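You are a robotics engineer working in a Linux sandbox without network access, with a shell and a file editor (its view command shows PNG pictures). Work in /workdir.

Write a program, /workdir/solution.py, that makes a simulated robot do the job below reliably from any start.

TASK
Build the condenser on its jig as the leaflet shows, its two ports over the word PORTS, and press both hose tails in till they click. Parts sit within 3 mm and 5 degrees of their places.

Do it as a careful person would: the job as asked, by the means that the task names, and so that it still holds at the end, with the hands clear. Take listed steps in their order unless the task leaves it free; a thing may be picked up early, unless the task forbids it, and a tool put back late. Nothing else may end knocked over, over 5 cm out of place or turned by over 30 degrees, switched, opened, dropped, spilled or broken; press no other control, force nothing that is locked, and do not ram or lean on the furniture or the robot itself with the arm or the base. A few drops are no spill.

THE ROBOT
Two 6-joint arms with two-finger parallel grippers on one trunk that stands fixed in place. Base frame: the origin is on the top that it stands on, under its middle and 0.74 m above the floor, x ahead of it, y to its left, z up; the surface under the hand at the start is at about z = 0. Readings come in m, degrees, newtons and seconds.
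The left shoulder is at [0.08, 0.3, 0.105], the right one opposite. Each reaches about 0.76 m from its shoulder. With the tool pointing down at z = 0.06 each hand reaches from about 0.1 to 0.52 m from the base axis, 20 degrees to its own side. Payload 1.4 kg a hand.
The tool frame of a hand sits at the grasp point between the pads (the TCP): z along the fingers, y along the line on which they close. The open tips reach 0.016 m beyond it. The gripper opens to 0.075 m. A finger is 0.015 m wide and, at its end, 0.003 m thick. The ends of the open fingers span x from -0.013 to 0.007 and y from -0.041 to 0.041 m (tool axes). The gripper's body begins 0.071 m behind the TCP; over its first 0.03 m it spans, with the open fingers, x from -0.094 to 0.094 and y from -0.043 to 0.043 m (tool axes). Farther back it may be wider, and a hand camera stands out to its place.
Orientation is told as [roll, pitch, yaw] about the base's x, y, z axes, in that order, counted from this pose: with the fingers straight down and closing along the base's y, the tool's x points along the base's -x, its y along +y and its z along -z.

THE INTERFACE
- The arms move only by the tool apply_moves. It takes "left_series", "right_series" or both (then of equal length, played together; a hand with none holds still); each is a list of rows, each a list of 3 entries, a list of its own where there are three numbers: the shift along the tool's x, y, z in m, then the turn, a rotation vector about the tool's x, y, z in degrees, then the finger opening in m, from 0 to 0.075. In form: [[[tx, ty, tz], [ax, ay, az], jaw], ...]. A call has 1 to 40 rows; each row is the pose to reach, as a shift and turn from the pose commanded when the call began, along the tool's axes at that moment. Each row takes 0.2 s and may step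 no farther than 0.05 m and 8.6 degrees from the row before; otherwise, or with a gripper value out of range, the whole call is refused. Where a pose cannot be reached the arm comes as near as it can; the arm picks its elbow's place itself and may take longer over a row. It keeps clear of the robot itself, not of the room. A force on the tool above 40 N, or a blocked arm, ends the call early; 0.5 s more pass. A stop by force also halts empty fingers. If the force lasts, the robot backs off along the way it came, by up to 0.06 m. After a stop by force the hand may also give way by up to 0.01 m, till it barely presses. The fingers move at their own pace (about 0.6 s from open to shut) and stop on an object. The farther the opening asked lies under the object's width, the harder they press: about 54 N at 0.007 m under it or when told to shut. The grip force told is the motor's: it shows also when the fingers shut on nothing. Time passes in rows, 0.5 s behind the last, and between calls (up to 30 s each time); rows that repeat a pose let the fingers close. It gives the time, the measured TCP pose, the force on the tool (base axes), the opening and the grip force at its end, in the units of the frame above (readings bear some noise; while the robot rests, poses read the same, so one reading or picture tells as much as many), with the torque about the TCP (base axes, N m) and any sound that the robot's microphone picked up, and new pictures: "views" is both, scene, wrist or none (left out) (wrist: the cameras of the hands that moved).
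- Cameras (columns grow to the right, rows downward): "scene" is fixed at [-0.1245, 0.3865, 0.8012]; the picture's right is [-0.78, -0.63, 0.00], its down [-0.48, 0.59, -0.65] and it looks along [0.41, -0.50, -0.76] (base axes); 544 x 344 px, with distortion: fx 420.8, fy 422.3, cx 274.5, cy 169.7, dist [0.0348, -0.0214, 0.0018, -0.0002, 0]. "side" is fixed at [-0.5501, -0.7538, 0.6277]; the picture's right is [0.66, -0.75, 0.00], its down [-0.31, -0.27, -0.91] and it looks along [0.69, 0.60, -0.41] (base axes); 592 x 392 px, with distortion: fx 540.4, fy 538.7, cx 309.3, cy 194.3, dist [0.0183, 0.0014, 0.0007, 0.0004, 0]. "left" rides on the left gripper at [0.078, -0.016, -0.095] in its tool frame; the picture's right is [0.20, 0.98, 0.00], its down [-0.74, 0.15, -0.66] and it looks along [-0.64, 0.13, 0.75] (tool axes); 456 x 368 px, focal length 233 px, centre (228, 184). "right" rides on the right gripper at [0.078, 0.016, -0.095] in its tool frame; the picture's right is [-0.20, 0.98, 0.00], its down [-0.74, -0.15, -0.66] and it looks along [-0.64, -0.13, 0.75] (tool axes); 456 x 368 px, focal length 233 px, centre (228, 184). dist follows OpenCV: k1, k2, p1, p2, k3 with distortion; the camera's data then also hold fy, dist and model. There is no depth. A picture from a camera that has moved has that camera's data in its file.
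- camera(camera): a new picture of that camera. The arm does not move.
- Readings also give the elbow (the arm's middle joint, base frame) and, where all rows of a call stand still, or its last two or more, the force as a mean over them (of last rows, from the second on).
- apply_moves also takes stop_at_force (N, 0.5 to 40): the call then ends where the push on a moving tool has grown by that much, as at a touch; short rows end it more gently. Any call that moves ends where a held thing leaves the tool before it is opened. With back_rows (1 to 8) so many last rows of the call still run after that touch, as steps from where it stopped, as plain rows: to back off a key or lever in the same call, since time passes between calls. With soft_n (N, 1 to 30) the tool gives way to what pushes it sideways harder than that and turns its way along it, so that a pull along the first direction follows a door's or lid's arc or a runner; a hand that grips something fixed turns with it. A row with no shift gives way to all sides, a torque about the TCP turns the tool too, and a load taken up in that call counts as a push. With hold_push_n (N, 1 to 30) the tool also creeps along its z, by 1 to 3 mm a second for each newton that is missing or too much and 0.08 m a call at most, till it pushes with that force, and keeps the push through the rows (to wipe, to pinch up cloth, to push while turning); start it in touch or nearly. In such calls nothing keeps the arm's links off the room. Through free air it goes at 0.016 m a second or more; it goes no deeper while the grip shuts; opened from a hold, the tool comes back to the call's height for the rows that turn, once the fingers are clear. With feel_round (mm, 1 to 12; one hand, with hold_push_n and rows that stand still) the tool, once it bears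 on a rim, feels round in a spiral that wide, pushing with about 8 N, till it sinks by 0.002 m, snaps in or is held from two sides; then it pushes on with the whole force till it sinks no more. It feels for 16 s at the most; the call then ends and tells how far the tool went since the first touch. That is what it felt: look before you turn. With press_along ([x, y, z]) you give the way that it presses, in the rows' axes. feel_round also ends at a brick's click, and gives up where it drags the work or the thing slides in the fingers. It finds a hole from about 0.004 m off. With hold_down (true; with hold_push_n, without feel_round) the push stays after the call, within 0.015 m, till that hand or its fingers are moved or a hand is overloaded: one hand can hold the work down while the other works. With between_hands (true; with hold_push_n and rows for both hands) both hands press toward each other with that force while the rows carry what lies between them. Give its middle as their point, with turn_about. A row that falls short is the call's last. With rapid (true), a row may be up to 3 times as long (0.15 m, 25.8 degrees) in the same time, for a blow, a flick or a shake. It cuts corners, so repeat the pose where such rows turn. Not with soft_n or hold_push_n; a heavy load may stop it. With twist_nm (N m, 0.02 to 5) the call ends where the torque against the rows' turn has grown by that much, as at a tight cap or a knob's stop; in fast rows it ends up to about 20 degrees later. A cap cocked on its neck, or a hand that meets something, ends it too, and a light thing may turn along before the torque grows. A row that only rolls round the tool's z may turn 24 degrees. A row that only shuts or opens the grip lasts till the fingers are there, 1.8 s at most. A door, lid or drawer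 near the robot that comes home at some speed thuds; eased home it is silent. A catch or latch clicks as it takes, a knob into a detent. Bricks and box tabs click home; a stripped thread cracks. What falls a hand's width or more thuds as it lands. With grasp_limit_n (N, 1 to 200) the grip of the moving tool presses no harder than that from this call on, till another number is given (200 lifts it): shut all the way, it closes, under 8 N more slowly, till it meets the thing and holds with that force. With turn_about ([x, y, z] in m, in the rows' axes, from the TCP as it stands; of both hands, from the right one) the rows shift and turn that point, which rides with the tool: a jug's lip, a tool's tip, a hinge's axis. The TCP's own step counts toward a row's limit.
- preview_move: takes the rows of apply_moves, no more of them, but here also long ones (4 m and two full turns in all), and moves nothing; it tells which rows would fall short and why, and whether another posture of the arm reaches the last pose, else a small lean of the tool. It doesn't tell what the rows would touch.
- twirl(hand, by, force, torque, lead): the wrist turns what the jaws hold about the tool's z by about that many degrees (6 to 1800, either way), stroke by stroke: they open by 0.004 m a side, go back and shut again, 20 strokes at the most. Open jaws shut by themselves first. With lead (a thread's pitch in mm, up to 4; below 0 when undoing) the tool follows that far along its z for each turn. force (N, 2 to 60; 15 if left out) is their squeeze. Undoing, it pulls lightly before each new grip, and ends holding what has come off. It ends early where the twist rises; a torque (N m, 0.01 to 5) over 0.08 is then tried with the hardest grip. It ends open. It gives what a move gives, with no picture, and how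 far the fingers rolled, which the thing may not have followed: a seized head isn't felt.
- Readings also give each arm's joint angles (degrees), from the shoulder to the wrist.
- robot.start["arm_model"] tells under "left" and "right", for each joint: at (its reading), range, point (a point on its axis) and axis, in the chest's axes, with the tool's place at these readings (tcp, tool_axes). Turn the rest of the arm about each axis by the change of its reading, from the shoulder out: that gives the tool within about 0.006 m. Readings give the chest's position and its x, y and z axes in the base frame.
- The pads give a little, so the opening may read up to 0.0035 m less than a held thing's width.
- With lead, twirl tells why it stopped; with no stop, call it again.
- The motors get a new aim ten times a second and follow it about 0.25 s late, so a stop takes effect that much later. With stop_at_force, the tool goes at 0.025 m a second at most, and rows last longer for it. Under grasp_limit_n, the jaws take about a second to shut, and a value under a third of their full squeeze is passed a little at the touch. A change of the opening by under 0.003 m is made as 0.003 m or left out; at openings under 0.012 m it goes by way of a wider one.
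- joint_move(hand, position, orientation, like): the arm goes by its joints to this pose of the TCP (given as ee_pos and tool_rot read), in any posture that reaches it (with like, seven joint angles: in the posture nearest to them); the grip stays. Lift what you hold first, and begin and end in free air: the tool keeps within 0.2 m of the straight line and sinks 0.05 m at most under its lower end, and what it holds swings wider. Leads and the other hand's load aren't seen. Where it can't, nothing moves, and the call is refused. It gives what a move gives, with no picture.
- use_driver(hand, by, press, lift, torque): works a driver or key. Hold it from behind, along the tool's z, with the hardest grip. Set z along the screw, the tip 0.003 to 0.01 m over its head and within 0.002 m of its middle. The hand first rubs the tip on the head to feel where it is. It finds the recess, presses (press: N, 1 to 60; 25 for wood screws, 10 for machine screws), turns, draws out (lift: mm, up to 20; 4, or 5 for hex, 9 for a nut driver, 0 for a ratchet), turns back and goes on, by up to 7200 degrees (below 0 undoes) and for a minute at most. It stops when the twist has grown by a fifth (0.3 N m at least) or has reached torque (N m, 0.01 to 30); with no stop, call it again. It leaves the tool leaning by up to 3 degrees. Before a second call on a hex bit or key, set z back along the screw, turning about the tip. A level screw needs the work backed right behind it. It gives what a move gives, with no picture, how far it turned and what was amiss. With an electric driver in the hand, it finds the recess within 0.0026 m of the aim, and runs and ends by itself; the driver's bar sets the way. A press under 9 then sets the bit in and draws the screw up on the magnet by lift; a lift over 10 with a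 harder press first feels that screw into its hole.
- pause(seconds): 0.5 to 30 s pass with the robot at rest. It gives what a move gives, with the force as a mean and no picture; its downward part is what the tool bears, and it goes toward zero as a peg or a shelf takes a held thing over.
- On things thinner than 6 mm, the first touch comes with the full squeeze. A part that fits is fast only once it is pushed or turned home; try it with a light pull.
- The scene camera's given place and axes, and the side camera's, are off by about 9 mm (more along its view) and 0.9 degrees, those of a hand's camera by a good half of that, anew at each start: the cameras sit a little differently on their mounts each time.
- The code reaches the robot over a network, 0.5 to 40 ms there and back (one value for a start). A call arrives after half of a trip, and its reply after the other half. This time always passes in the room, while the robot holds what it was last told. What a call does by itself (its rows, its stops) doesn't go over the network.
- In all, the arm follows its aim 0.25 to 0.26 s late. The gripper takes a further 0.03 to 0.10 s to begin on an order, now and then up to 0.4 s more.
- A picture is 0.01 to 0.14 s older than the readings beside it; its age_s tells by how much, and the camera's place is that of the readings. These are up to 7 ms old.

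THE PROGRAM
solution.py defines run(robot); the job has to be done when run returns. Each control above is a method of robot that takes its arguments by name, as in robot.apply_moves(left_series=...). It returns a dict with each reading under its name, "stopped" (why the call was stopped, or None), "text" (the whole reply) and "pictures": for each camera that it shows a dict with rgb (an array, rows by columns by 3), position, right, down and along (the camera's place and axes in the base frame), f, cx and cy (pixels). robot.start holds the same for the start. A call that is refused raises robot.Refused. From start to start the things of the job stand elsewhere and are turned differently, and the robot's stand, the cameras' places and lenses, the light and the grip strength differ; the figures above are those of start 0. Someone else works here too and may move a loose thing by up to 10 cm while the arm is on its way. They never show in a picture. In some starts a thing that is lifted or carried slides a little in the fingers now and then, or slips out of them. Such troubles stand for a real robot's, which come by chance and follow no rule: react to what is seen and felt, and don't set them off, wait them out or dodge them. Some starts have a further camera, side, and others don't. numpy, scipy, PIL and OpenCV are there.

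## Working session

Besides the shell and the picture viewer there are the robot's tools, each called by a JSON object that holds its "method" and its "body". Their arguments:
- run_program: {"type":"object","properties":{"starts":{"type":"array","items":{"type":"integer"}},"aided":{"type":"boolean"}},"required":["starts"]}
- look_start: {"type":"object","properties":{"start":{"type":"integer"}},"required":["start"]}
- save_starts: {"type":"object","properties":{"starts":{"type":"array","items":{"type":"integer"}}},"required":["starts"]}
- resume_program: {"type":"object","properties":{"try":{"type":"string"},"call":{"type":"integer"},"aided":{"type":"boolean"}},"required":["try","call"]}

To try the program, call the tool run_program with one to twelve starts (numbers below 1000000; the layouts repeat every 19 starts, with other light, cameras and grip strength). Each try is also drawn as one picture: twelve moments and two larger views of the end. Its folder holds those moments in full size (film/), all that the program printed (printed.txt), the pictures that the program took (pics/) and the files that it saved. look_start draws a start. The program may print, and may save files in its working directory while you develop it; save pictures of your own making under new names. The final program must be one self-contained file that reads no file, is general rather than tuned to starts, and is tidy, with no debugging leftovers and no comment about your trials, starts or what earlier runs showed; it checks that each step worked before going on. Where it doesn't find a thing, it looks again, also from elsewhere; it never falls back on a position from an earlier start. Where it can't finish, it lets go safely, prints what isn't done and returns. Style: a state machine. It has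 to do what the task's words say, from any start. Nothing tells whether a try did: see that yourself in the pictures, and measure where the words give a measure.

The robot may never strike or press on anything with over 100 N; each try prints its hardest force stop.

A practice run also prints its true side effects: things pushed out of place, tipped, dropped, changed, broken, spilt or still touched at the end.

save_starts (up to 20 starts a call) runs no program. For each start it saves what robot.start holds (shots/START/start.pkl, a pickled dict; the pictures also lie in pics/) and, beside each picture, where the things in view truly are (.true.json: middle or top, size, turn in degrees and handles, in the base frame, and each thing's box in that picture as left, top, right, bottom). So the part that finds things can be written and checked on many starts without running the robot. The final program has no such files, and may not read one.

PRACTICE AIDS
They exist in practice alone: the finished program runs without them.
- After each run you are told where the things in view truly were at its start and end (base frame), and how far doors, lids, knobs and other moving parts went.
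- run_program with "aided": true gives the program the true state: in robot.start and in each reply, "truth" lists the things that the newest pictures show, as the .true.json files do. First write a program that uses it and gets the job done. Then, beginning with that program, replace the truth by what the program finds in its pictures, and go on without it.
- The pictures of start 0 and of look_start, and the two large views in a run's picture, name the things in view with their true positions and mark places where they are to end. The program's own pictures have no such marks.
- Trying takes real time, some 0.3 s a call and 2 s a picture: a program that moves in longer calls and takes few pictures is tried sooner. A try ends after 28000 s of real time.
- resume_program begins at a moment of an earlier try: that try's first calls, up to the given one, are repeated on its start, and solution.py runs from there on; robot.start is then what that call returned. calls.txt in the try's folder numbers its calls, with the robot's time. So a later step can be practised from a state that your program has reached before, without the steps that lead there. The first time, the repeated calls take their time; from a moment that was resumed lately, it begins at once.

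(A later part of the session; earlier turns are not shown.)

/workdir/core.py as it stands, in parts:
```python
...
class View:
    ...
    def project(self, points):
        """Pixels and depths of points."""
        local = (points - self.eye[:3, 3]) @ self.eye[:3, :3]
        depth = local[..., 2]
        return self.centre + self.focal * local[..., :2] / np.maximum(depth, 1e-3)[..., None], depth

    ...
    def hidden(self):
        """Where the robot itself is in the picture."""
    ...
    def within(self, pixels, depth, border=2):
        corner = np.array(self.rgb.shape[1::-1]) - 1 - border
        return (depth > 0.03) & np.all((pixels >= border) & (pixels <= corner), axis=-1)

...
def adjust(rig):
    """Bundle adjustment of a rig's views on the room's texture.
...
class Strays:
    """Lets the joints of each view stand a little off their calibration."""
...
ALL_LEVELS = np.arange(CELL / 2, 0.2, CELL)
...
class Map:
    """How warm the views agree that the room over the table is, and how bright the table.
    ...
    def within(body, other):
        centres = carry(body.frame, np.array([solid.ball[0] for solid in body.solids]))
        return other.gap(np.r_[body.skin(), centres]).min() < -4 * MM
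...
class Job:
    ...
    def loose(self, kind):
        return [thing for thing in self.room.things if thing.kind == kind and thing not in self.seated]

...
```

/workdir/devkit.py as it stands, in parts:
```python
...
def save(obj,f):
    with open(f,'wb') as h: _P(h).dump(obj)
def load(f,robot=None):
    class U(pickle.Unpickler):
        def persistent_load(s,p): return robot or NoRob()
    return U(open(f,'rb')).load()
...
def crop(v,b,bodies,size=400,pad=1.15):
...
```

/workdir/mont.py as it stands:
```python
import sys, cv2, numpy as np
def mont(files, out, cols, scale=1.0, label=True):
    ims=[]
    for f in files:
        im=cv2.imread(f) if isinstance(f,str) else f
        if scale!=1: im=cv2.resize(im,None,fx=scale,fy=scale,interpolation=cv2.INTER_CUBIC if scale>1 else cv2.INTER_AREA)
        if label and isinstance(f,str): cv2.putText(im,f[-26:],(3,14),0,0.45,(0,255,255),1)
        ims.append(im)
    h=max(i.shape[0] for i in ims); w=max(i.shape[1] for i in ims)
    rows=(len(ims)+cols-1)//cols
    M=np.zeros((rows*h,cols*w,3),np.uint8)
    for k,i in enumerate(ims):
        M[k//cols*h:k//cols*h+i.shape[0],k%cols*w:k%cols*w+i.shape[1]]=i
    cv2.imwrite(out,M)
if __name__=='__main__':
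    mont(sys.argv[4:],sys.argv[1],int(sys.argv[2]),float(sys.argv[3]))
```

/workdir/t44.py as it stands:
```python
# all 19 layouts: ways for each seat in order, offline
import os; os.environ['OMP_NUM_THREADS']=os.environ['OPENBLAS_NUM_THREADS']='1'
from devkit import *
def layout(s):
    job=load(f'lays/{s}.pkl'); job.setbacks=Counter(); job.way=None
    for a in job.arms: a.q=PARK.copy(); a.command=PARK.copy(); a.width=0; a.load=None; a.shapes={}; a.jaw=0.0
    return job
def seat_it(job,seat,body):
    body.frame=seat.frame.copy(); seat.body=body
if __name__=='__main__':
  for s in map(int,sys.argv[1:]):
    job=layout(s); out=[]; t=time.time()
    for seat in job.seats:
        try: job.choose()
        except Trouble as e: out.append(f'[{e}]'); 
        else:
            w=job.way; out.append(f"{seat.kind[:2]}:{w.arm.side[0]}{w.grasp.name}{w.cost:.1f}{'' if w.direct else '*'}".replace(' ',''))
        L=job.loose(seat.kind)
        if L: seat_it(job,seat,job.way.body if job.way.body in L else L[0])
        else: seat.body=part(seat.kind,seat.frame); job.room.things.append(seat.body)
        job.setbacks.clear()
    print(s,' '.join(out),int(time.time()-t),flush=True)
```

```bash
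cd /workdir && cat src/p3_arm.py src/p4_room.py; cat devkit.py | head -150
```

```text
# -------------------------------------------------------------------- arms

JOINTS = [0, 1, 3, 4, 5, 6]
OPEN = 0.075
ROLL_AXIS = np.array([-0.044, 0, 0])      # a point on the wrist's roll axis, tool frame
# A finger's sections: height along the tool, its back edge, its thickness.
FINGER = np.array([(16, -4, 3), (0, -17, 6), (-20, -40, 13), (-35, -61, 20),
                   (-45, -95, 24), (-56, -95, 25)]) * MM
# Masses (kg) of the links beyond the shoulder, and how the joints give (rad per N m).
LINK_MASSES = np.array([1.1, 0.7, 0.45, 0.4, 0.65])
JOINT_GIVE = np.array([0, 0.08, 0.05, 0.16, 0.62, 0.1]) * DEG
BASE_PLAY = 0.14 * DEG
# How far each joint lags behind its command: without load, and per N m.
LAG = np.array([0.33, 0.15, 0.15, 0.35, 0.38, 0.38]) * DEG
LAG_PER_LOAD = 0.1 * DEG
SOFTNESS = np.array([0.85, 0.95, 0.95, 5.2, 5.6, 7.5]) * DEG      # how far a command must lead for 1 N m


def hand_solids(opening):
    """The gripper without its camera, in the tool frame."""
    solids = [Block.box((-0.094, 0.005), (-0.043, 0.043), (-0.082, -0.066))]
    for side, rack in ((1, (-0.04, 0.005)), (-1, (-0.094, -0.048))):
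        pad = side * opening / 2
        for sections in zip(FINGER, FINGER[1:]):
            solids.append(Block([(x, pad + side * y, z) for z, back, thick in sections
                                 for x in (back, 0.005) for y in (0, thick)]))
        solids.append(Block.box((-0.094, 0.005), (pad, pad + side * 0.025), (-0.066, -0.056)))
        solids.append(Block.box(rack, (pad, pad - side * 0.04), (-0.066, -0.056)))
    return solids


class Chain:
    """The ideal joints of one arm, as the start's arm model gives them."""

    def __init__(self, model, chest):
        self.home = np.array(model["at"])[JOINTS] * DEG
        self.limits = np.array(model["range"])[JOINTS] * DEG
        self.points = np.array(model["point"])[JOINTS] + chest
        self.axes = unit(np.array(model["axis"])[JOINTS])
        self.home_tool = pose(model["tcp"] + chest, squared(np.array(model["tool_axes"]).T))
        self.wrist = self.points[5] + self.axes[5] * ((self.points[4] - self.points[5]) @ self.axes[5])

    def links(self, q):
        """How each link has moved from its place at the start: (..., 6, 4, 4)."""
        axes = turn((q - self.home)[..., None] * self.axes)
        moves = pose(self.points - (axes @ self.points[..., None])[..., 0], axes)
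        for joint in range(1, 6):
            moves[..., joint, :, :] = moves[..., joint - 1, :, :] @ moves[..., joint, :, :]
        return moves

    def tool(self, q):
        return self.links(q)[..., 5, :, :] @ self.home_tool

    def hinges(self, q):
        """A point on each joint's axis, and the axis."""
        links = self.links(q)
        return ((links[..., :3, :3] @ self.points[..., None])[..., 0] + links[..., :3, 3],
                (links[..., :3, :3] @ self.axes[..., None])[..., 0])

    def solve(self, tool):
        """Joint angles for tool poses; NaN too far out, or with the wrist over the foot."""
        upright, pitch, _, _, yaw, roll = self.axes
        foot, shoulder, elbow, knuckle = self.points[:4]
        move = tool @ inverse(self.home_tool)
        wrist = carry(move, self.wrist)
        swing = angle_about(upright, self.wrist - foot, wrist - foot)
        unswing = turn(-np.multiply.outer(swing, upright))
        axes = unswing @ move[..., :3, :3]
        wrist = foot + (unswing @ (wrist - foot)[..., None])[..., 0]
        lever = pitch @ np.cross(yaw, roll)
        side = np.arcsin(np.clip(axes @ roll @ pitch / lever, -1, 1)) - np.arctan(pitch @ roll / lever)
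        sideways = turn(np.multiply.outer(side, yaw))
        dip = angle_about(pitch, sideways @ roll, axes @ roll)
        dipped = turn(np.multiply.outer(dip, pitch))
        twist = angle_about(roll, yaw, np.swapaxes(dipped @ sideways, -1, -2) @ axes @ yaw)
        reach = wrist - dipped @ (self.wrist - knuckle) - shoulder
        upper, fore = elbow - shoulder, knuckle - elbow
        cosine = (np.sum(reach ** 2, -1) - upper @ upper - fore @ fore) / (
            2 * np.linalg.norm(upper) * np.linalg.norm(fore))
        fold = np.arccos(np.clip(cosine, -1, 1)) - angle_about(pitch, upper, fore)
        lift = angle_about(pitch, upper + turn(np.multiply.outer(fold, pitch)) @ fore, reach)
        q = wrap(self.home + np.stack([swing, lift, fold, dip - lift - fold, side, twist], -1))
        steady = np.hypot(*np.moveaxis(wrist - foot, -1, 0)[:2]) > 0.045
        return np.where(((np.abs(cosine) < 1) & steady)[..., None], q, np.nan)

    def outreach(self, q):
        """How far the wrist stands out in front of the foot's axis."""
        return carry(self.links(q * (np.arange(6) > 0))[..., 5, :, :], self.wrist)[..., 0] - self.points[0, 0]

    def slack(self, q):
        """Distance to the nearest joint limit."""
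        return np.nan_to_num(np.minimum(q - self.limits[:, 0], self.limits[:, 1] - q).min(-1), nan=-1)

    def weight(self, q):
        """Torque of the arm's own weight on each joint."""
        points, axes = self.hinges(q)
        hand = carry(self.tool(q), np.array([-0.035, 0, -0.09]))
        centres = np.stack([points[..., 1:3, :].mean(-2), points[..., 2:4, :].mean(-2),
                            points[..., 4, :], points[..., 5, :], hand], -2)
        moments = np.cross(centres[..., None, :, :] - points[..., None, :], -9.81 * EZ)
        borne = LINK_MASSES * (np.arange(1, 6) >= np.arange(6)[:, None])
        return np.sum(np.sum(moments * borne[..., None], -2) * axes, -1)


class Arm:
    """One arm: where it truly is, what room it takes, and how it is driven.

    Joint angles q are always as the motors read them; poses are true ones."""

    def __init__(self, robot, side):
        self.robot, self.side = robot, side
        self.chain = Chain(robot.start["arm_model"][side], np.array(robot.start["chest position"]))
        self.base, self.zero, self.give, self.play = np.eye(4), np.zeros(6), JOINT_GIVE.copy(), 0.0
        self.q, self.clicked = self.chain.home.copy(), False
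        self.note(robot.start)
        self.command, self.jaw, self.load = self.q.copy(), OPEN, None
        self.told_mount = inverse(self.chain.tool(self.q)) @ told_pose(robot.start["pictures"][side])
        self.mount = self.told_mount.copy()
        self.shapes, self.other = {}, None

    # Where it is.

    def note(self, reply):
        def told(name):
            return reply[f"{self.side}_{name}"]
        axes = Rotation.from_euler("xyz", told("tool_rot"), degrees=True).as_matrix()
        q = self.chain.solve(pose(told("ee_pos"), axes @ np.diag([-1.0, 1, -1])))
        coarse = np.array(told("joint angles"))[JOINTS] * DEG
        q = q if np.all(np.abs(q - coarse) < 0.5 * DEG) else coarse
        self.play = np.clip(self.play - (q[0] - self.q[0]), -BASE_PLAY, BASE_PLAY)
        self.q, self.width, self.force = q, told("grip_width"), np.array(told("force"))
        self.reply = reply
        self.clicked |= any(sound in reply["text"] for sound in ("snap", "click"))

    def bent(self, q):
        return q + self.zero + self.give * self.chain.weight(q)

    def true_joints(self):
        return self.bent(self.q) + self.play * np.eye(6)[0]

    @property
    def tool(self):
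        return self.base @ self.chain.tool(self.true_joints())

    def solve(self, tool):
        """Readings that put the tool truly at these poses; NaN out of reach."""
        q = self.chain.solve(inverse(self.base) @ tool)
        guess = np.nan_to_num(q) - self.zero
        return q - (self.bent(guess) - guess)

    # What room it takes.

    def shape(self, opening):
        """The hand's solids and points on them, in the tool frame."""
        key = round(opening * 500)
        if key not in self.shapes:
            solids = hand_solids(key / 500)
            lens = self.told_mount
            cube = Block.box((-0.013, 0.013), (-0.013, 0.013), (-0.024, 0.0))
            stalk = np.linspace(ROLL_AXIS - 0.103 * EZ, lens[:3, 3] - 0.01 * lens[:3, 2], 18)
            skin = np.concatenate([solid.filling() for solid in solids]
                                  + [carry(lens, cube.filling()), stalk + 5 * MM * EZ])
            skin = skin[np.unique((skin / (5 * MM)).round(), axis=0, return_index=True)[1]]
            tips = [solid.skin for solid in solids if solid.corners[:, 2].max() > -1 * MM]
            self.shapes[key] = solids, np.concatenate([skin] + tips)
        return self.shapes[key]

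    def hand(self):
        return Body("hand", self.shape(self.width)[0], self.tool)

    def balls(self, q):
        """Centres (..., n, 3) and radii of spheres that cover the arm up to the gripper."""
        q = self.bent(q)
        points, axes = self.chain.hinges(q)
        shoulder, elbow, knuckle, motor = np.moveaxis(points[..., 1:5, :], -2, 0)
        tool = self.chain.tool(q)
        wrist = carry(self.chain.links(q)[..., 5, :, :], self.chain.wrist)
        bend = elbow + 0.05 * np.cross(unit(knuckle - elbow), axes[..., 2, :])
        balls = [(shoulder + k / 4 * (elbow - shoulder), 0.05) for k in range(5)]
        balls += [(bend + k / 5 * (knuckle - bend), 0.045) for k in range(6)]
        balls += [(wrist + 0.065 * unit(motor - wrist), 0.042), (wrist, 0.04)]
        balls += [(carry(tool, ROLL_AXIS + z * EZ), 0.035) for z in (-0.13, -0.1)]
        centres, radii = zip(*balls)
        return carry(self.base, np.stack(centres, -2)), np.array(radii)

    def cloud(self, q, opening, load):
        """Points (..., n, 3) on the hand and its load (a body in the tool frame)."""
        skin = self.shape(opening)[1]
        if load is not None:
            skin = np.concatenate([skin, load.skin()])
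        return carry(self.base @ self.chain.tool(self.bent(q)), skin)

    # How it is driven.

    def drive(self, waypoints, **options):
        """Commands these joint angles, one a row; tells whether all were played."""
        for first in range(0, len(waypoints), 40):
            batch = np.asarray(waypoints[first:first + 40])
            steps = inverse(self.chain.tool(self.command)) @ self.chain.tool(batch)
            turns = Rotation.from_matrix(steps[:, :3, :3]).as_rotvec(degrees=True)
            rows = [[step[:3, 3].tolist(), vector.tolist(), self.jaw] for step, vector in zip(steps, turns)]
            try:
                self.note(self.robot.apply_moves(**{self.side + "_series": rows}, **options))
            except self.robot.Refused as refusal:
                raise Trouble(f"a move was refused: {refusal}") from None
            stopped = self.reply["stopped"] or "hand out of reach" in self.reply["text"]
            self.command = (self.q if stopped else batch[-1]).copy()
            if self.load and self.width < 5 * MM:
                kind, self.load = self.load.kind, None
                raise Trouble(f"the {kind} has slipped out of the fingers")
            if stopped:
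                return False
        return True

    def sweep(self, goal):
        """Goes by the joints, easing in and out."""
        tools = self.chain.tool(np.linspace(self.command, goal, 21))
        steps = np.array([offset(b, a) for a, b in zip(tools, tools[1:])])
        rows = 20 * max(np.linalg.norm(steps[:, :3], axis=1).max() / 0.027,
                        np.linalg.norm(steps[:, 3:], axis=1).max() / (5 * DEG))
        ease = (1 - np.cos(np.linspace(0, np.pi, int(rows) + 3)[1:, None])) / 2
        if not self.drive(self.command + ease * (goal - self.command)):
            raise Trouble(f"the {self.side} arm was stopped on its way")

    def follow(self, tools, **options):
        """Takes the tool through poses, one a row; the command leads by the joints' lag.

        Returns how far the joints end up from their goal."""
        way = self.solve(tools)
        if self.chain.slack(way).min() < 0.3 * DEG:
            raise Trouble(f"the {self.side} arm cannot reach")
        lag = LAG + LAG_PER_LOAD * np.abs(self.chain.weight(self.q))
        lead, command = np.clip(self.command - self.q, -lag, lag), []
        for goal, move in zip(way, np.diff(way, axis=0, prepend=[self.q])):
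            lead = lead + np.minimum(np.abs(move) / (0.15 * DEG), 1) * (np.sign(move) * lag - lead)
            command.append(goal + lead)
        low, high = self.chain.limits.T
        if not self.drive(np.clip(command, low + 0.3 * DEG, high - 0.3 * DEG), **options):
            raise Trouble(f"the {self.side} arm was stopped")
        return self.q + self.play * np.eye(6)[0] - way[-1]

    def glide(self, tool, pace=0.01):
        """Goes straight to a pose through free air, and learns by how much its commands miss."""
        step = offset(tool, self.tool)
        rows = int(max(np.linalg.norm(step[:3]) / pace, np.linalg.norm(step[3:]) / (4 * DEG))) + 2
        miss = self.follow(nudged(self.tool, np.linspace(0, 1, rows + 1)[1:, None] * step))
        self.command = self.command + 0.5 * np.clip(miss, -1 * DEG, 1 * DEG)

    def settle(self, tool, near=1.2 * MM):
        """Glides to a pose, and again while it is not near enough."""
        for _ in range(4):
            self.glide(tool)
            if np.linalg.norm(offset(tool, self.tool)[:3]) < near:
                break

    def push(self, tool, force, point):
        """Holds a pose and pushes from there with a force that acts at a point."""
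        goal = self.solve(tool)
        points, axes = self.chain.hinges(self.bent(goal))
        torques = np.cross(axes @ self.base[:3, :3].T, point - carry(self.base, points)) @ force
        low, high = self.chain.limits.T
        command = np.clip(goal + SOFTNESS * torques, low + 0.3 * DEG, high - 0.3 * DEG)
        rows = int(np.abs(command - self.command).max() / (3 * DEG)) + 2
        return self.drive(np.r_[np.linspace(self.command, command, rows)[1:], [command] * 3])

    def grip(self, opening, **options):
        self.jaw = float(np.clip(opening, 0, OPEN))
        self.drive([self.command] * 5, **options)

    def look(self):
        """A picture taken at rest."""
        self.drive([self.command], views="wrist")
        return View(self, self.reply["pictures"][self.side])


def told_pose(picture):
    return pose(picture["position"], squared(np.c_[picture["right"], picture["down"], picture["along"]]))



# -------------------------------------------------------- room and routes

LEVERS = np.array([0.45, 0.45, 0.4, 0.25, 0.2, 0.13])     # m that the hand goes per rad
PARK = np.array([0, -3, 83, 70, 90, 0]) * DEG
MARGIN = 0.025
CRUISE, HIGH_CRUISE = 0.11, 0.16      # the second while it is not known where things stand
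WALLS = Body("walls", [Block.box((0.72, 2), (-2, 2), (-1, 2)), Block.box((-2, 2), (0.53, 2), (-1, 2))])
OWN_MARGIN = 0.014      # what the robot itself keeps between a hand and a foot
FOOT = [Lathe(mm((0, 0), (55, 0), (55, 120), (0, 120))), Block.box(mm(-38, 38), mm(-103, 103), mm(0, 8))]


def travel(a, b):
    return np.linalg.norm((a - b) * LEVERS, axis=-1)


def post(x, y, radius, height):
    return Body("post", [Lathe([(0, 0), (radius, 0), (radius, height), (0, height)])],
< truncated lines 298-336 >
...     bodies = [WALLS] + self.pole + [thing for thing in self.things if thing not in ignore]
        found = [cloud[..., 2], (centres[..., 2] - radii)[:, 1:], arm.chain.outreach(q)[:, None] - 0.02,
                 apart(cloud[:, ::3], centres[:, :5], radii[:5]) + 0.008,
                 apart(centres[:, 9:], centres[:, :5], radii[:5]) - radii[9:] + 0.008]
        if mate is not None:
            other = arm.other
            its_cloud = other.cloud(mate, other.width, other.load).reshape(-1, 3)
            its_centres, its_radii = other.balls(np.atleast_2d(mate))
            its_balls = its_centres.reshape(-1, 3), np.tile(its_radii, len(its_centres))
            near = [apart(cloud[:, ::3], *its_balls), apart(centres, *its_balls) - radii,
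                    apart(its_cloud[::3], centres, radii),
                    cKDTree(its_cloud).query(cloud[:, ::2], distance_upper_bound=0.08)[0]]
            found.append(np.concatenate(near, 1) - 0.015)
        by_arm = [(body.gap(centres) - radii)[:, 1:].min(1) for body in bodies]
        return np.c_[np.stack([gap.min(1) for gap in found], 1), gaps(self.feet, cloud) - OWN_MARGIN,
                     np.minimum(gaps(bodies, cloud), np.transpose(by_arm))]

    def withdraw(self, arm, rise=0.0):
        """Draws a hand straight out of a tight place, by the way that leaves most room.

        rise is what height counts for, beside room."""
        tool, lengths = arm.tool, np.arange(0, 0.16, 0.008)
        directions = np.r_[BALL[BALL[:, 2] >= 0], tool[:3, :3].T, -tool[:3, :3].T]
        tools = pose(directions[:, None] * lengths[:, None]) @ tool
        q = arm.solve(tools)
        able = np.logical_and.accumulate(arm.chain.slack(q) > 1 * DEG, axis=1)
        able[:, 0] = True
        found = self.clearances(arm, q[able], max(arm.jaw, arm.width), arm.load, mate=arm.other.q)
        room, squeeze = np.zeros(able.shape), np.full(able.shape, np.inf)
        room[able] = np.minimum(found.min(1), MARGIN) + rise * np.minimum(found[:, 0], self.cruise)
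        squeeze[able] = np.maximum(np.minimum(found[0], 8 * MM) - found, 0).max(1)
        score = room - 3 * np.maximum.accumulate(squeeze, axis=1) - 0.04 * lengths
        best = np.unravel_index(score.argmax(), score.shape)
        note("  withdraw", directions[best[0]], lengths[best[1]] / MM, room[best] / MM)
        if best[1]:
            arm.glide(tools[best])

    def go(self, arm, goal):
        """Takes an arm to some joint angles; where no way is found, it looks for a tighter one."""
        if travel(arm.q, goal) < 0.01:
            return
        for care in (1, 0.7, 0.5):
            route = Lane(self, arm, goal, care).route()
            if route is not None:
                note("  route", care, len(route))
                for q in route:
                    arm.sweep(q)
                return
        raise NoWay(f"the {arm.side} arm has no free way")


class Lane:
    """Where an arm may go on its way to a goal.  Near the way's ends it may be as tight as they are."""

    def __init__(self, room, arm, goal, care):
        self.room, self.arm, self.care, self.ends = room, arm, care, np.array([arm.q, goal])
        self.at_ends = self.clearances(self.ends)

    def clearances(self, q):
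        arm = self.arm
        found = self.room.clearances(arm, q, max(arm.jaw, arm.width), arm.load, mate=arm.other.q)
        return np.c_[found, found[:, 0] - self.room.cruise + MARGIN]

    def free(self, q):
        eased = self.at_ends - 2 * MM / self.care + 0.15 * self.care ** 2 * travel(q[:, None], self.ends)[..., None]
        return np.all(self.clearances(q) >= np.minimum(eased.min(1), self.care * MARGIN), axis=1)

    def advance(self, starts, goals):
        """How far (0 to 1) the arm gets from each start straight toward its goal."""
        steps = 0.012 / np.maximum(travel(starts, goals), 1e-6)
        done, going = np.zeros(len(starts)), np.arange(len(starts))
        while len(going):
            shares = np.minimum(done[going, None] + np.outer(steps[going], np.arange(1, 40 // len(going) + 3)), 1)
            q = starts[going, None] + shares[..., None] * (goals - starts)[going, None]
            free = np.logical_and.accumulate(self.free(q.reshape(-1, 6)).reshape(shares.shape), axis=1)
            done[going] = np.maximum(done[going], (shares * free).max(1))
            going = going[free[:, -1] & (shares[:, -1] < 1)]
        return done

    def aims(self, nodes):
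        """Joint angles to try: straight out of a way's end at first, then at random."""
        arm, chance = self.arm, self.room.chance
        if len(nodes) == 1:
            tool, steps = arm.base @ arm.chain.tool(arm.bent(nodes[0])), np.outer(mm(30, 60, 100, 150), EZ)
            aims = np.r_[arm.solve(pose(steps) @ tool), arm.solve(tool @ pose(-steps)), [PARK]]
        else:
            aims = np.zeros((0, 6))
        between = self.ends[0] + chance.uniform(size=(8, 1)) * (self.ends[1] - self.ends[0])
        between[:, 1] -= chance.uniform(0, 0.6, len(between))
        near = np.r_[between, nodes[chance.integers(len(nodes), size=14)], [PARK, PARK]]
        aims = np.r_[aims, near + chance.normal(size=near.shape) * chance.uniform(0.1, 0.45, (len(near), 1))]
        return aims[arm.chain.slack(aims) > 3 * DEG]

    def route(self):
        """Joint angles to go through, from two trees that grow toward each other; or None."""
        if self.advance(self.ends[:1], self.ends[1:])[0] == 1:
            return self.ends[1:]
        trees = [[end[None]] for end in self.ends]      # each branch is a way from its root

        def grow(tree, aims):
            tips = np.array([branch[-1] for branch in tree])
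            nearest = travel(aims[:, None], tips).argmin(1)
            shares = self.advance(tips[nearest], aims)
            reached = tips[nearest] + shares[:, None] * (aims - tips[nearest])
            branches = [np.r_[tree[k], [q]] for k, q in zip(nearest, reached)]
            tree += [branch for branch in branches if travel(*branch[-2:]) > 0.02]
            return branches, shares

        for side in (0, 1) * 8:
            branches = grow(trees[side], self.aims(np.array([branch[-1] for branch in trees[side]])))[0]
            if branches:
                mates, shares = grow(trees[1 - side], np.array([branch[-1] for branch in branches]))
                ways = [np.r_[a, b[-2::-1]][::1 - 2 * side] for a, b, share in zip(branches, mates, shares) if share == 1]
                if ways:
                    return self.shortened(min(ways, key=lambda way: travel(way[1:], way[:-1]).sum()))

    def shortened(self, way):
        way = np.concatenate([way[:1]] + [np.linspace(a, b, int(travel(a, b) / 0.1) + 2)[1:] for a, b in zip(way, way[1:])])
        route = []
        while len(way) > 1:
            reached = self.advance(np.tile(way[0], (len(way) - 1, 1)), way[1:]) == 1
            way = way[1 + np.flatnonzero(reached).max(initial=0):]
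            route.append(way[0])
        return route


def vantages(arm, point, distances):
    """Joint angles from which a hand's camera has a point in the open part of its picture."""
    grid = np.meshgrid(np.arange(-180, 180, 15) * DEG, np.arange(5, 90, 10) * DEG,
                       np.arange(-100, 101, 25) * DEG, distances, [-0.45, 0, 0.45])
    azimuth, tilt, roll, distance, aside = (values.ravel() for values in grid)
    sight = pointing(azimuth, tilt, roll + 90 * DEG)
    eye = sight @ spin(-aside, EY) @ spin(-0.4 + 0.3 * np.abs(aside), EX)
    eye[:, :3, 3] = point - distance[:, None] * sight[:, :3, 2]
    q = arm.solve(eye @ inverse(arm.mount))
    good = arm.chain.slack(q) > 3 * DEG
    return q[good], eye[good]

"""dev only: pickling of job state, drawing"""
import sys,pickle,time,types,io
sys.path.insert(0,'/workdir')
from core import *
import core
np.set_printoptions(precision=2,suppress=True,linewidth=200)
class Rob:
    def __init__(s,robot): s._r=robot; s.start=robot.start; s.Refused=robot.Refused; s.n=0; s.log=[]
    def __getattr__(s,name):
        f=getattr(s._r,name)
        def call(**kw):
            o=f(**kw); s.n+=1
            s.log.append((name,kw,{k:v for k,v in o.items() if k!='pictures'})); return o
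        return call
class _P(pickle.Pickler):
    def persistent_id(s,o): return 'robot' if isinstance(o,Rob) or type(o).__name__=='NoRob' else None
class NoRob: pass
def save(obj,f):
    with open(f,'wb') as h: _P(h).dump(obj)
def load(f,robot=None):
    class U(pickle.Unpickler):
        def persistent_load(s,p): return robot or NoRob()
    return U(open(f,'rb')).load()
def _vstate(s): return {k:v for k,v in s.__dict__.items() if k not in ('hidden','colours','warmth','slopes','maps','features')}
core.View.__getstate__=_vstate
def _astate(s): return {**s.__dict__,'shapes':{},'reply':{k:v for k,v in s.reply.items() if k!='pictures'}}
core.Arm.__getstate__=_astate
import json,glob
def truth_things(st):
    th={}
    for f in glob.glob(f'/workdir/shots/{st%19}/pics/*.true.json'):
        for t in json.load(open(f))['things']: th[(t['name'],tuple(t['centre']))]=t
    return list(th.values())
def truth_bodies(st):
    out=[]
    for t in truth_things(st):
        c=np.array(t['centre']); y=t['yaw']*DEG; n=t['name']; f=pose([c[0],c[1],0])@spin(y)
        if n=='vapour tube': out.append(part('tube',shifted(f,0.016*EZ)))
        if n=='drilled collar': out.append(part('collar',f))
        if n=='copper cone': out.append(part('cone',f))
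        if n=='peg board': out.append(part('board',f))
        if n=='leaflet': out.append(part('leaflet',f@spin(90*DEG)))
        if n=='water jacket': out.append(part('jacket',f@spin(-90*DEG)@pose([-0.01,0,0])))
        if n=='brass hose tail': out.append(part('tail',f@LYING))
    return out
def draw(v,bodies,scale=3,box=None):
    im=cv2.resize(v.rgb[...,::-1],None,fx=scale,fy=scale,interpolation=cv2.INTER_CUBIC)
    for b in bodies:
        e=carry(inverse(b.frame),v.eye[:3,3])
        L=[l for s in b.solids for l in s.outline(e,1.5*MM)]
        if not L: continue
        P=carry(b.frame,np.concatenate([l[0] for l in L])); d=P-v.eye[:3,3]; r=np.linalg.norm(d,axis=1)
        px,z=v.project(P[b.hit(v.eye[:3,3],d/r[:,None])>r-0.0015])
        for p in px[z>0.02]: cv2.circle(im,tuple(((p+0.5)*scale-0.5).round().astype(int)),1 if scale>2 else 0,(0,255,0),-1)
    return im
def crop(v,b,bodies,size=400,pad=1.15):
    c,r=ball_round(b.skin()); px,z=v.project(c); h=max(int(r/z*v.focal*pad),8); s=size/(2*h)
    M=np.array([[s,0,size/2-s*px[0]],[0,s,size/2-s*px[1]]])
    im=cv2.warpAffine(v.rgb[...,::-1],M,(size,size),flags=cv2.INTER_CUBIC)
    for b in bodies:
        e=carry(inverse(b.frame),v.eye[:3,3])
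        L=[l for so in b.solids for l in so.outline(e,1.5*MM)]
        P=carry(b.frame,np.concatenate([l[0] for l in L])); d=P-v.eye[:3,3]; r=np.linalg.norm(d,axis=1)
        p,z=v.project(P[b.hit(v.eye[:3,3],d/r[:,None])>r-0.0015])
        for u in (p@M[:,:2].T+M[:,2])[z>0.02].round().astype(int):
            if 0<=u[0]<size and 0<=u[1]<size: im[u[1],u[0]]=(0,255,0)
    return im
import os,traceback
from mont import mont
def fmt(w):
    if isinstance(w,np.ndarray): return '['+' '.join(fmt(x) for x in w)+']'
    if isinstance(w,(list,tuple)): return '('+' '.join(fmt(x) for x in w)+')'
    if isinstance(w,(float,np.floating)): return ('%.4f'%w if 0<abs(w)<0.005 and False else '%.2f'%w).rstrip('0').rstrip('.') if abs(w)>=0.005 else '0'
    return str(w)
def drive(robot,resume=None,until=None,pics=True,patch=None,maxsteps=400):
    """runs the state machine, logging to log.txt, pickling at each state"""
    robot=Rob(robot); log=open('log.txt','w',buffering=1); os.makedirs('st',exist_ok=True); os.makedirs('fit',exist_ok=True)
    core.note=lambda *w: print(*[fmt(x) for x in w],file=log)
    orun=core.Fit.run; cnt=[0]
    def frun(s,*a,**k):
        if pics and len(s.views)==2: save((s,a),'fit/%04d_%03d.pkl'%(robot.n,cnt[0]+1))
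        r=orun(s,*a,**k)
        if pics and len(s.views)==2:
            cnt[0]+=1; cv2.imwrite('fit/%04d_%03d.jpg'%(robot.n,cnt[0]),np.hstack([draw(v,s.bodies,2) for v in s.views]),[1,90])
        return r
    core.Fit.run=frun
    odrive=core.Arm.drive
    def adrive(s,*a,**k):
        r=odrive(s,*a,**k)
        if not r: core.note('!! drive',robot.n,s.reply['stopped'],s.reply['text'][:250].replace('\n',' '))
        return r
    core.Arm.drive=adrive
    if resume:
        job,name,n=load('/workdir/runs/'+resume,robot); robot.n=n
        for a in job.arms: a.clicked=False; a.note(robot.start)
        job.__dict__={'setbacks':Counter(),'inspections':0,'straight':False,'surveys':1,**job.__dict__}
        if job.way: job.way.__dict__={'tries':0,**job.way.__dict__}
        for b in job.room.things: b.solids=MODELS[b.kind]
        if job.seats:
            new=seats_on(job.jig)
            for o,w in zip(job.seats,new):
                w.body=o.body; w.clicked=getattr(o,'clicked',False)
                if job.way and job.way.seat is o: job.way.seat=w
            job.seats=new
        state=getattr(job,name)
    else: job=Job(robot); state=job.wake
    if patch: state=patch(job) or state
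    t=time.time()
    for _ in range(maxsteps):
        if not state or (until and until(job,state.__name__)): break
        core.note('>',state.__name__,robot.n,int(time.time()-t))
        save((job,state.__name__,robot.n),'st/%04d_%s.pkl'%(robot.n,state.__name__))
        try: state=job.step(state) if hasattr(job,'step') else state()
        except Exception: core.note(traceback.format_exc()[-900:]); break
    if state: save((job,state.__name__,robot.n),'st/%04d_end.pkl'%robot.n)
    pickle.dump(robot.log,open('calls.pkl','wb'))
    print('calls',robot.n,'seated',len(job.seated),'wall',int(time.time()-t))
    return job,robot

def inject(job,seats,seed=0,tilt=50):
    """dev: lets the part for these seat numbers fall once, during the first sweep of its carry"""
    todo=set(seats); rng=np.random.default_rng(seed); osweep=core.Arm.sweep
    def sweep(s,goal):
        k=job.seats.index(job.way.seat) if job.way else None
        if s.load is None or k not in todo: return osweep(s,goal)
        todo.discard(k)
        for _ in range(300):
            t=nudged(s.tool,np.r_[rng.normal(size=2)*0.03,rng.uniform(0.01,0.06),unit(rng.normal(size=3)*[1,1,0.5])*tilt*DEG*rng.uniform(0.6,1.2)])
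            q=s.solve(t)
            if s.chain.slack(q)>3*DEG and job.room.clearances(s,q[None],s.width,s.load,mate=s.other.q).min()>0.02: break
        else: q=s.q
        core.Arm.sweep=osweep
        try: job.room.go(s,q)
        except Trouble: pass
        core.Arm.sweep=sweep
        core.note('!! injected drop',s.load.kind,(s.tool@s.load.frame)[:3,3]/MM,(s.tool@s.load.frame)[:3,2])
        load,s.load=s.load,None; s.grip(0.075); s.grip(0); s.load=load; s.drive([s.command])
    core.Arm.sweep=sweep
def _bset(s,d):
    if 'frame' in d: d['local']=d.pop('frame'); d['host']=None
    s.__dict__.update(d)
core.Body.__setstate__=_bset
```

```bash
cd /workdir && ls runs/033_start24 | head -20; ls runs/033_start24/film | head -30; ls runs/033_start24/pics | head -5; ls runs/033_start24/pics | wc -l; ls runs/033_*/st/*study* | wc -l; ls runs/0[2-3]*/st/*study* | wc -l; df -h /workdir | tail -1
```

```text
calls.pkl
calls.txt
film
film.png
fit
log.txt
pics
printed.txt
solution.py
st
00_0s.png
01_50s.png
02_99s.png
03_187s.png
04_293s.png
05_454s.png
06_656s.png
07_856s.png
08_1059s.png
09_1310s.png
10_1613s.png
11_1900s.png
000_left.json
000_left.png
000_right.json
000_right.png
000_scene.json
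576
93
189
/dev/vda        252G   18G   64G  22% /
```

```bash
cd /workdir && for s in 49 50 53; do echo "=== $s"; grep -nE "^\*\*|!!|standing tube|fallen tube|in seat|^a tube|found|^> study" runs/033_start$s/log.txt | cut -c1-230 | head -24; done; head -50 runs/033_start50/log.txt | cut -c1-200 | grep -A14 "trouble" | head -30
```

```text
=== 49
29:> study 64 183
38:found ((board 0.63) (tube 0.54) (tube 0.56) (tube 0.5) (tube 0.51) (jacket 0.56) (cone 0.61) (collar 0.47) (collar 0.46) (tail 0.49) (tail 0.47) (jig 0.42))
40:a tube left (110 25) 0.5 True
84:  in seat ((0.56 0) (0.41 6))
88:a tube right (110 35) 1.4 True
126:  in seat ((0.42 0))
130:a tube right (110 45) 2.8 True
168:  in seat ((0.59 0) (0.56 0) (0.37 11) (0.34 18))
172:a tube left (110 25) 4 True
188:!! injected drop tube [401.06 310.07 140.08] [-0.63 -0.38 0.68]
189:** trouble: the tube has slipped out of the fingers
221:> study 286 933
229:standing tube (0.06 0.06 0.05)
230:fallen tube ((0.2 [715.47 371.06 198.59] [-0.04 1 0]))
231:  in seat ((0.19 -2) (0.14 7) (0.15 8) (0.12 17) (0.09 22) (0.09 31) (0.08 37) (0.06 41))
232:found ((board 0.68) (jacket 0.56) (cone 0.62) (collar 0.48) (collar 0.49) (tail 0.49) (tail 0.46) (tube 0.2))
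278:  in seat ((0.49 -1) (0.43 -1))
329:  in seat ((0.47 0))
375:  in seat ((0.41 0))
440:  in seat ((0.38 1))
457:!! injected drop collar [235.74 200.75 75.74] [-0.38 0.69 0.62]
458:** trouble: the collar has slipped out of the fingers
487:> study 579 2075
493:found ((board 0.64) (cone 0.66) (collar 0.5))
=== 50
30:> study 68 178
31:** trouble: not enough values to unpack (expected 2, got 0) ^^^^^^^^^^
80:> study 129 397
89:found ((board 0.61) (tube 0.58) (tube 0.55) (tube 0.55) (tube 0.53) (jacket 0.54) (cone 0.63) (collar 0.49) (collar 0.49) (tail 0.41) (tail 0.45) (jig 0.42))
91:a tube left (110 25) 0.4 True
129:  in seat ((0.6 1) (0.56 1))
133:a tube right (110 35) 1.4 True
167:  in seat ((0.65 1) (0.61 1))
171:a tube right (110 35) 2.4 True
186:!! injected drop tube [531.53 85.17 132.93] [-0.7 0.22 0.68]
187:** trouble: the tube has slipped out of the fingers
217:> study 287 818
225:standing tube (0.12 0.06 0.06)
226:fallen tube ((0.2 [718.37 562.32 177.76] [-0.01 -1 0.02]) (0.19 [712.58 544.56 185.91] [0.11 -0.99 -0.06]) (0.2 [698.8 564.04 179.63] [0.02 -1 0.01]))
227:  in seat ((0.25 2) (0.23 6) (0.2 11) (0.21 17) (0.18 26) (0.19 32) (0.18 34) (0.17 42))
228:found ((board 0.6) (tube 0.58) (jacket 0.56) (cone 0.66) (collar 0.49) (collar 0.49) (tail 0.44) (tail 0.43) (tube 0.28))
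231:a tube right (110 35) 3.5 True
264:  in seat ((0.55 0) (0.52 0) (0.38 13) (0.38 18) (0.36 23) (0.35 27))
314:  in seat ((0.56 0) (0.51 0) (0.28 11))
333:!! injected drop jacket [416.99 -214.32 64.35] [-0.01 -0.52 0.85]
334:** trouble: the jacket has slipped out of the fingers
364:> study 461 1514
373:  in seat ((0.09 2) (0.09 8) (0.08 8) (0.09 15) (0.04 20) (0.04 29) (0.04 36) (0.03 43))
374:found ((board 0.67) (cone 0.59) (collar 0.48) (tail 0.49) (tail 0.42) (jacket 0.57))
=== 53
29:> study 65 178
38:found ((board 0.62) (tube 0.57) (tube 0.55) (tube 0.54) (tube 0.5) (jacket 0.54) (cone 0.62) (collar 0.46) (collar 0.46) (tail 0.38) (tail 0.4) (jig 0.4))
40:a tube right (110 25) 0.5 True
77:  in seat ((0.54 0) (0.5 1))
81:a tube right (110 25) 1 True
94:!! injected drop tube [457.01 64.7 138.81] [-0.75 -0.14 0.65]
95:** trouble: the tube has slipped out of the fingers
126:> study 184 652
134:standing tube (0.2)
135:fallen tube ((0.16 [719.5 277.05 199.69] [-0.07 0.99 -0.07]) (0.24 [565.03 -485.79 197.85] [0.11 -0.99 -0.01]))
136:  in seat ((0.17 -6) (0.07 6) (0.09 13) (0.05 17) (0.04 24) (0.04 29) (0.04 36) (0.03 42))
137:found ((board 0.57) (tube 0.55) (tube 0.53) (jacket 0.53) (cone 0.63) (collar 0.46) (collar 0.47) (tail 0.47) (tail 0.39) (tube 0.28))
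139:a tube right (110 35) 1.4 True
175:  in seat ((0.49 0) (0.28 7))
179:a tube right (110 35) 2.3 True
218:  in seat ((0.48 0) (0.44 0) (0.32 10) (0.25 19))
222:a tube right (108 78) 5.6 True
232:** trouble: the tube is not in the fingers
263:> study 354 1222
271:standing tube (0.08 0.05 0.05)
272:fallen tube ((0.16 [705.35 419.16 186.88] [0.09 -1 0.02]) (0.17 [705.6 441.41 185.65] [0.01 -1 0.05]))
273:  in seat ((0.27 3) (0.22 3) (0.21 8) (0.16 17) (0.14 22) (0.15 31) (0.14 35) (0.12 40))
274:found ((board 0.6) (jacket 0.55) (cone 0.65) (collar 0.45) (collar 0.47) (tail 0.39) (tail 0.38) (tube 0.29))
276:** trouble: there is no way to take a tube
** trouble: not enough values to unpack (expected 2, got 0) ^^^^^^^^^^
  File "/workdir/core.py", line 1432, in pinpoint
    scene=scene).run(12)
                 ~~~^^^^
  File "/workdir/devkit.py", line 82, in frun
    r=orun(s,*a,**k)
  File "/workdir/core.py", line 1259, in run
    self.sight(reach)
    ~~~~~~~~~~^^^^^^^
  File "/workdir/core.py", line 1193, in sight
    points, pixels, normals, warmer = visible_outline(view, body, self.scene)
                                      ~~~~~~~~~~~~~~~^^^^^^^^^^^^^^^^^^^^^^^^
  File "/workdir/core.py", line 1137, in visible_outline
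    points, tangents = body.outline(eye, 2.5 * np.linalg.norm(body.place - eye) / view.focal)
                       ~~~~~~~~~~~~^^^^^^^^^^^^^^^^^^^^^^^^^^^^^^^^^^^^^^^^^^^^^^^^^^^^^^^^^^
```

```bash
cd /workdir && cat t45.py | head -40; cat > t53.py <<'E'
# top-down warm maps of study states
from devkit import *
import sys
out=[]
for f in sys.argv[1:]:
    job,name,n=load('runs/'+f)
    views=job.views
    rig=Strays(views,0.5); adjust(rig)
    save((job,name,n),'/tmp/adj_'+f.replace('/','_'))
    known=[t for t in job.room.things if t.kind in('board','leaflet','peg')]+job.seated
    ch=Map(views,ALL_LEVELS,known)
    w=np.dstack(ch.warm)
    a=w[:,:,1:4].max(2); b=w[:,:,4:10].max(2); c=w[:,:,10:].max(2)
    im=(np.dstack([c,b,a])*255).astype(np.uint8)[::-1,::-1]
    im=cv2.resize(im,None,fx=2,fy=2,interpolation=cv2.INTER_NEAREST)
    cv2.putText(im,f[4:11],(5,370),0,0.6,(255,255,255),1)
    out.append(im)
while len(out)%2: out.append(out[0]*0)
cv2.imwrite('v/maps.png',np.vstack([np.hstack(out[i:i+2]) for i in range(0,len(out),2)]))
E
for s in 24 38 49 50 53; do ls runs/033_start$s/st/*study* | sed -n 2,3p; done
```

```text
from t44 import *
for s in (0,1,7,14,15):
    job=layout(s); room=job.room
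    for b in job.loose('tail'):
        r=np.hypot(*(b.place[:2]-(0.06,-0.3)))
        if r>0.16 and s!=1: continue
        print(s,b.place/MM,b.frame[:3,2],'r',round(r/MM))
        names=['table','elbowtable','outreach','self','wristball','footR','footL','walls','pole0','pole1']+[t.kind for t in room.things]
        for arm in job.arms:
          for skew in (0,-15,15,-30,30):
            best=[]
            G=GRASPS['tail']+[shallow(22,7,t,6.5) for t in (-135,120,135,-112,-98)]
            for g in G:
                c0=pose(carry(b.frame,np.array([0,0,g.tools[0][2,3]])))
                tools=c0@spin(skew*DEG)@inverse(c0)@b.frame@g.tools
                low=carry(tools,arm.shape(g.opening)[1])[...,2].min(1)
                q=arm.solve(backed(tools)); sl=arm.chain.slack(q).min(1)
                for k in np.flatnonzero((sl>2*DEG)&(low>0.0)):
                    c=room.clearances(arm,q[k],g.opening,ignore=[b]).min(0); c[0]+=0.002; best.append((c.min(),g.name,k,c.argmin(),low[k],sl[k]))
            best.sort(key=lambda e:-e[0])
            if best: print('   ',arm.side,skew,[(round(c/MM,1),n,int(k),names[i],round(l/MM,1),round(x/DEG)) for c,n,k,i,l,x in best[:3]])
runs/033_start24/st/0259_study.pkl
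runs/033_start24/st/0501_study.pkl
runs/033_start38/st/0145_study.pkl
runs/033_start38/st/0356_study.pkl
runs/033_start49/st/0286_study.pkl
runs/033_start49/st/0579_study.pkl
runs/033_start50/st/0129_study.pkl
runs/033_start50/st/0287_study.pkl
runs/033_start53/st/0184_study.pkl
runs/033_start53/st/0354_study.pkl
```

```bash
cd /workdir && time python3 t53.py 033_start24/st/0259_study.pkl 033_start38/st/0145_study.pkl 033_start49/st/0286_study.pkl 033_start50/st/0287_study.pkl 033_start53/st/0184_study.pkl 033_start38/st/0356_study.pkl
```

```text
real	1m2.759s
user	1m23.885s
sys	0m0.648s
```

View /workdir/v/maps.png

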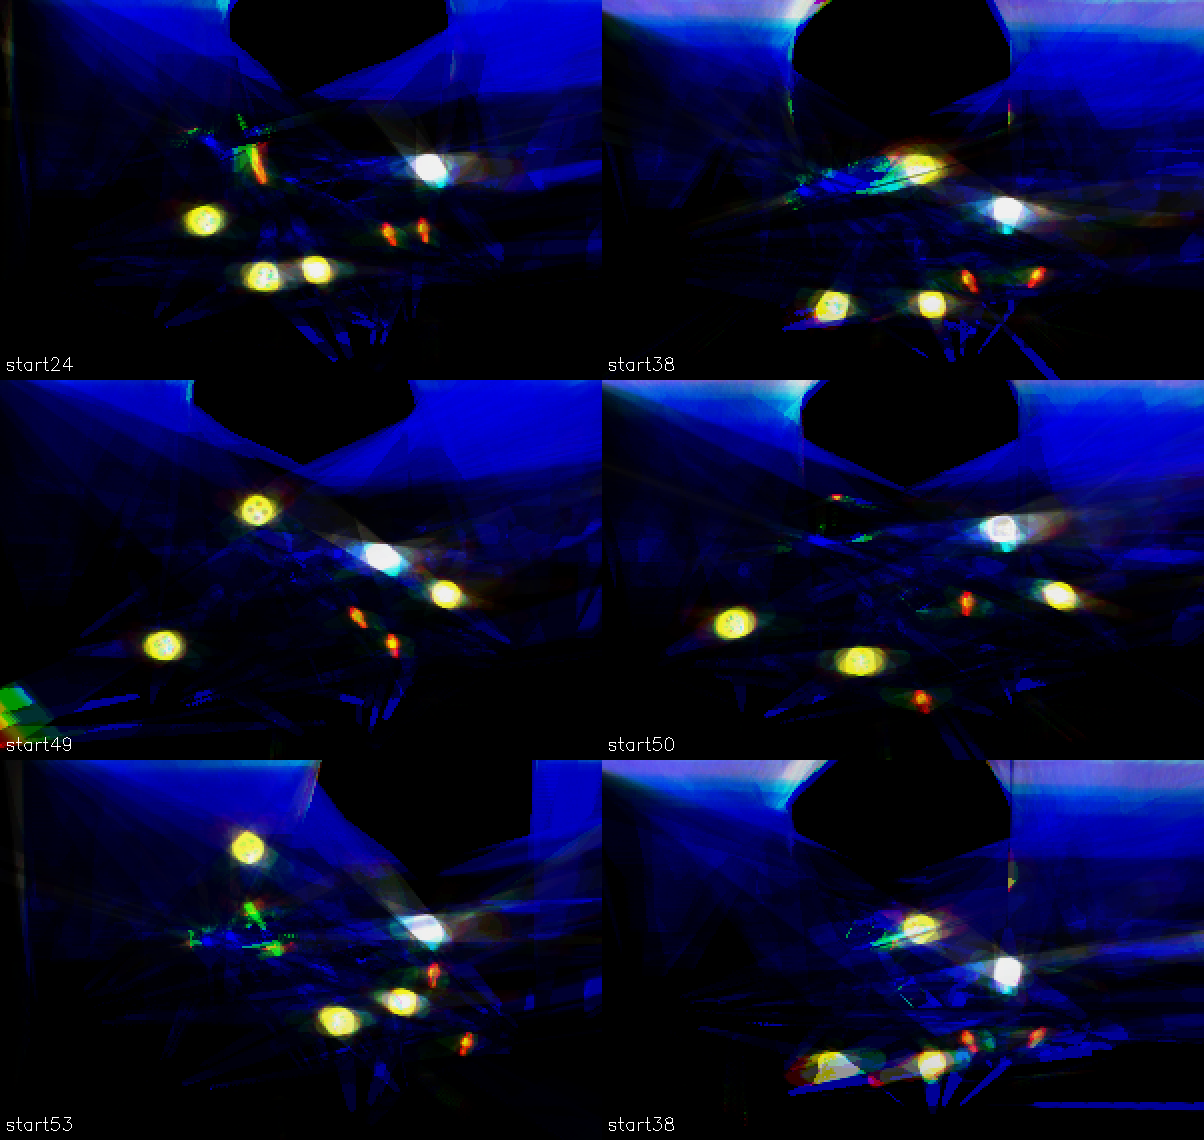

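```bash
cd /workdir && grep -h "slipped" runs/02[6-9]*/log.txt runs/03[01]*/log.txt | sort | uniq -c; grep -c MOVED runs/02[89]*/log.txt runs/03[01]*/log.txt | tr '\n' ' '; cat > t54.py <<'E'
from devkit import *
import sys,glob
ims=[]
for f in sorted(glob.glob('/tmp/adj_*')):
    job,name,n=load(f)
    b=job.loose('board')[0]
    vs=sorted(job.views,key=lambda v:np.linalg.norm(v.eye[:3,3]-b.place)+5*(not v.within(*v.project(b.place),40))+5*(v.hidden[tuple(np.clip(v.project(b.place)[0][::-1].astype(int),0,367))]>0))
    ims.append(np.vstack([crop(v,b,[],260,1.2) for v in (vs[0],vs[2])]))
cv2.imwrite('v/a.png',np.hstack(ims))
E
python3 t54.py
```

```text
      1 ** trouble: the collar has slipped out of the fingers
      1 ** trouble: the cone has slipped out of the fingers
runs/028_start1/log.txt:0 runs/028_start2/log.txt:0 runs/028_start3/log.txt:0 runs/028_start4/log.txt:0 runs/028_start5/log.txt:0 runs/028_start6/log.txt:0 runs/028_start7/log.txt:0 runs/028_start8/log.txt:0 runs/028_start9/log.txt:0 runs/030_start4/log.txt:4 runs/031_start19/log.txt:6 runs/031_start20/log.txt:1 runs/031_start27/log.txt:8 runs/031_start29/log.txt:1 runs/031_start30/log.txt:3 runs/031_start31/log.txt:4 runs/031_start32/log.txt:5 runs/031_start33/log.txt:2 runs/031_start34/log.txt:8 runs/031_start35/log.txt:1 runs/031_start36/log.txt:4 runs/031_start37/log.txt:3 
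```

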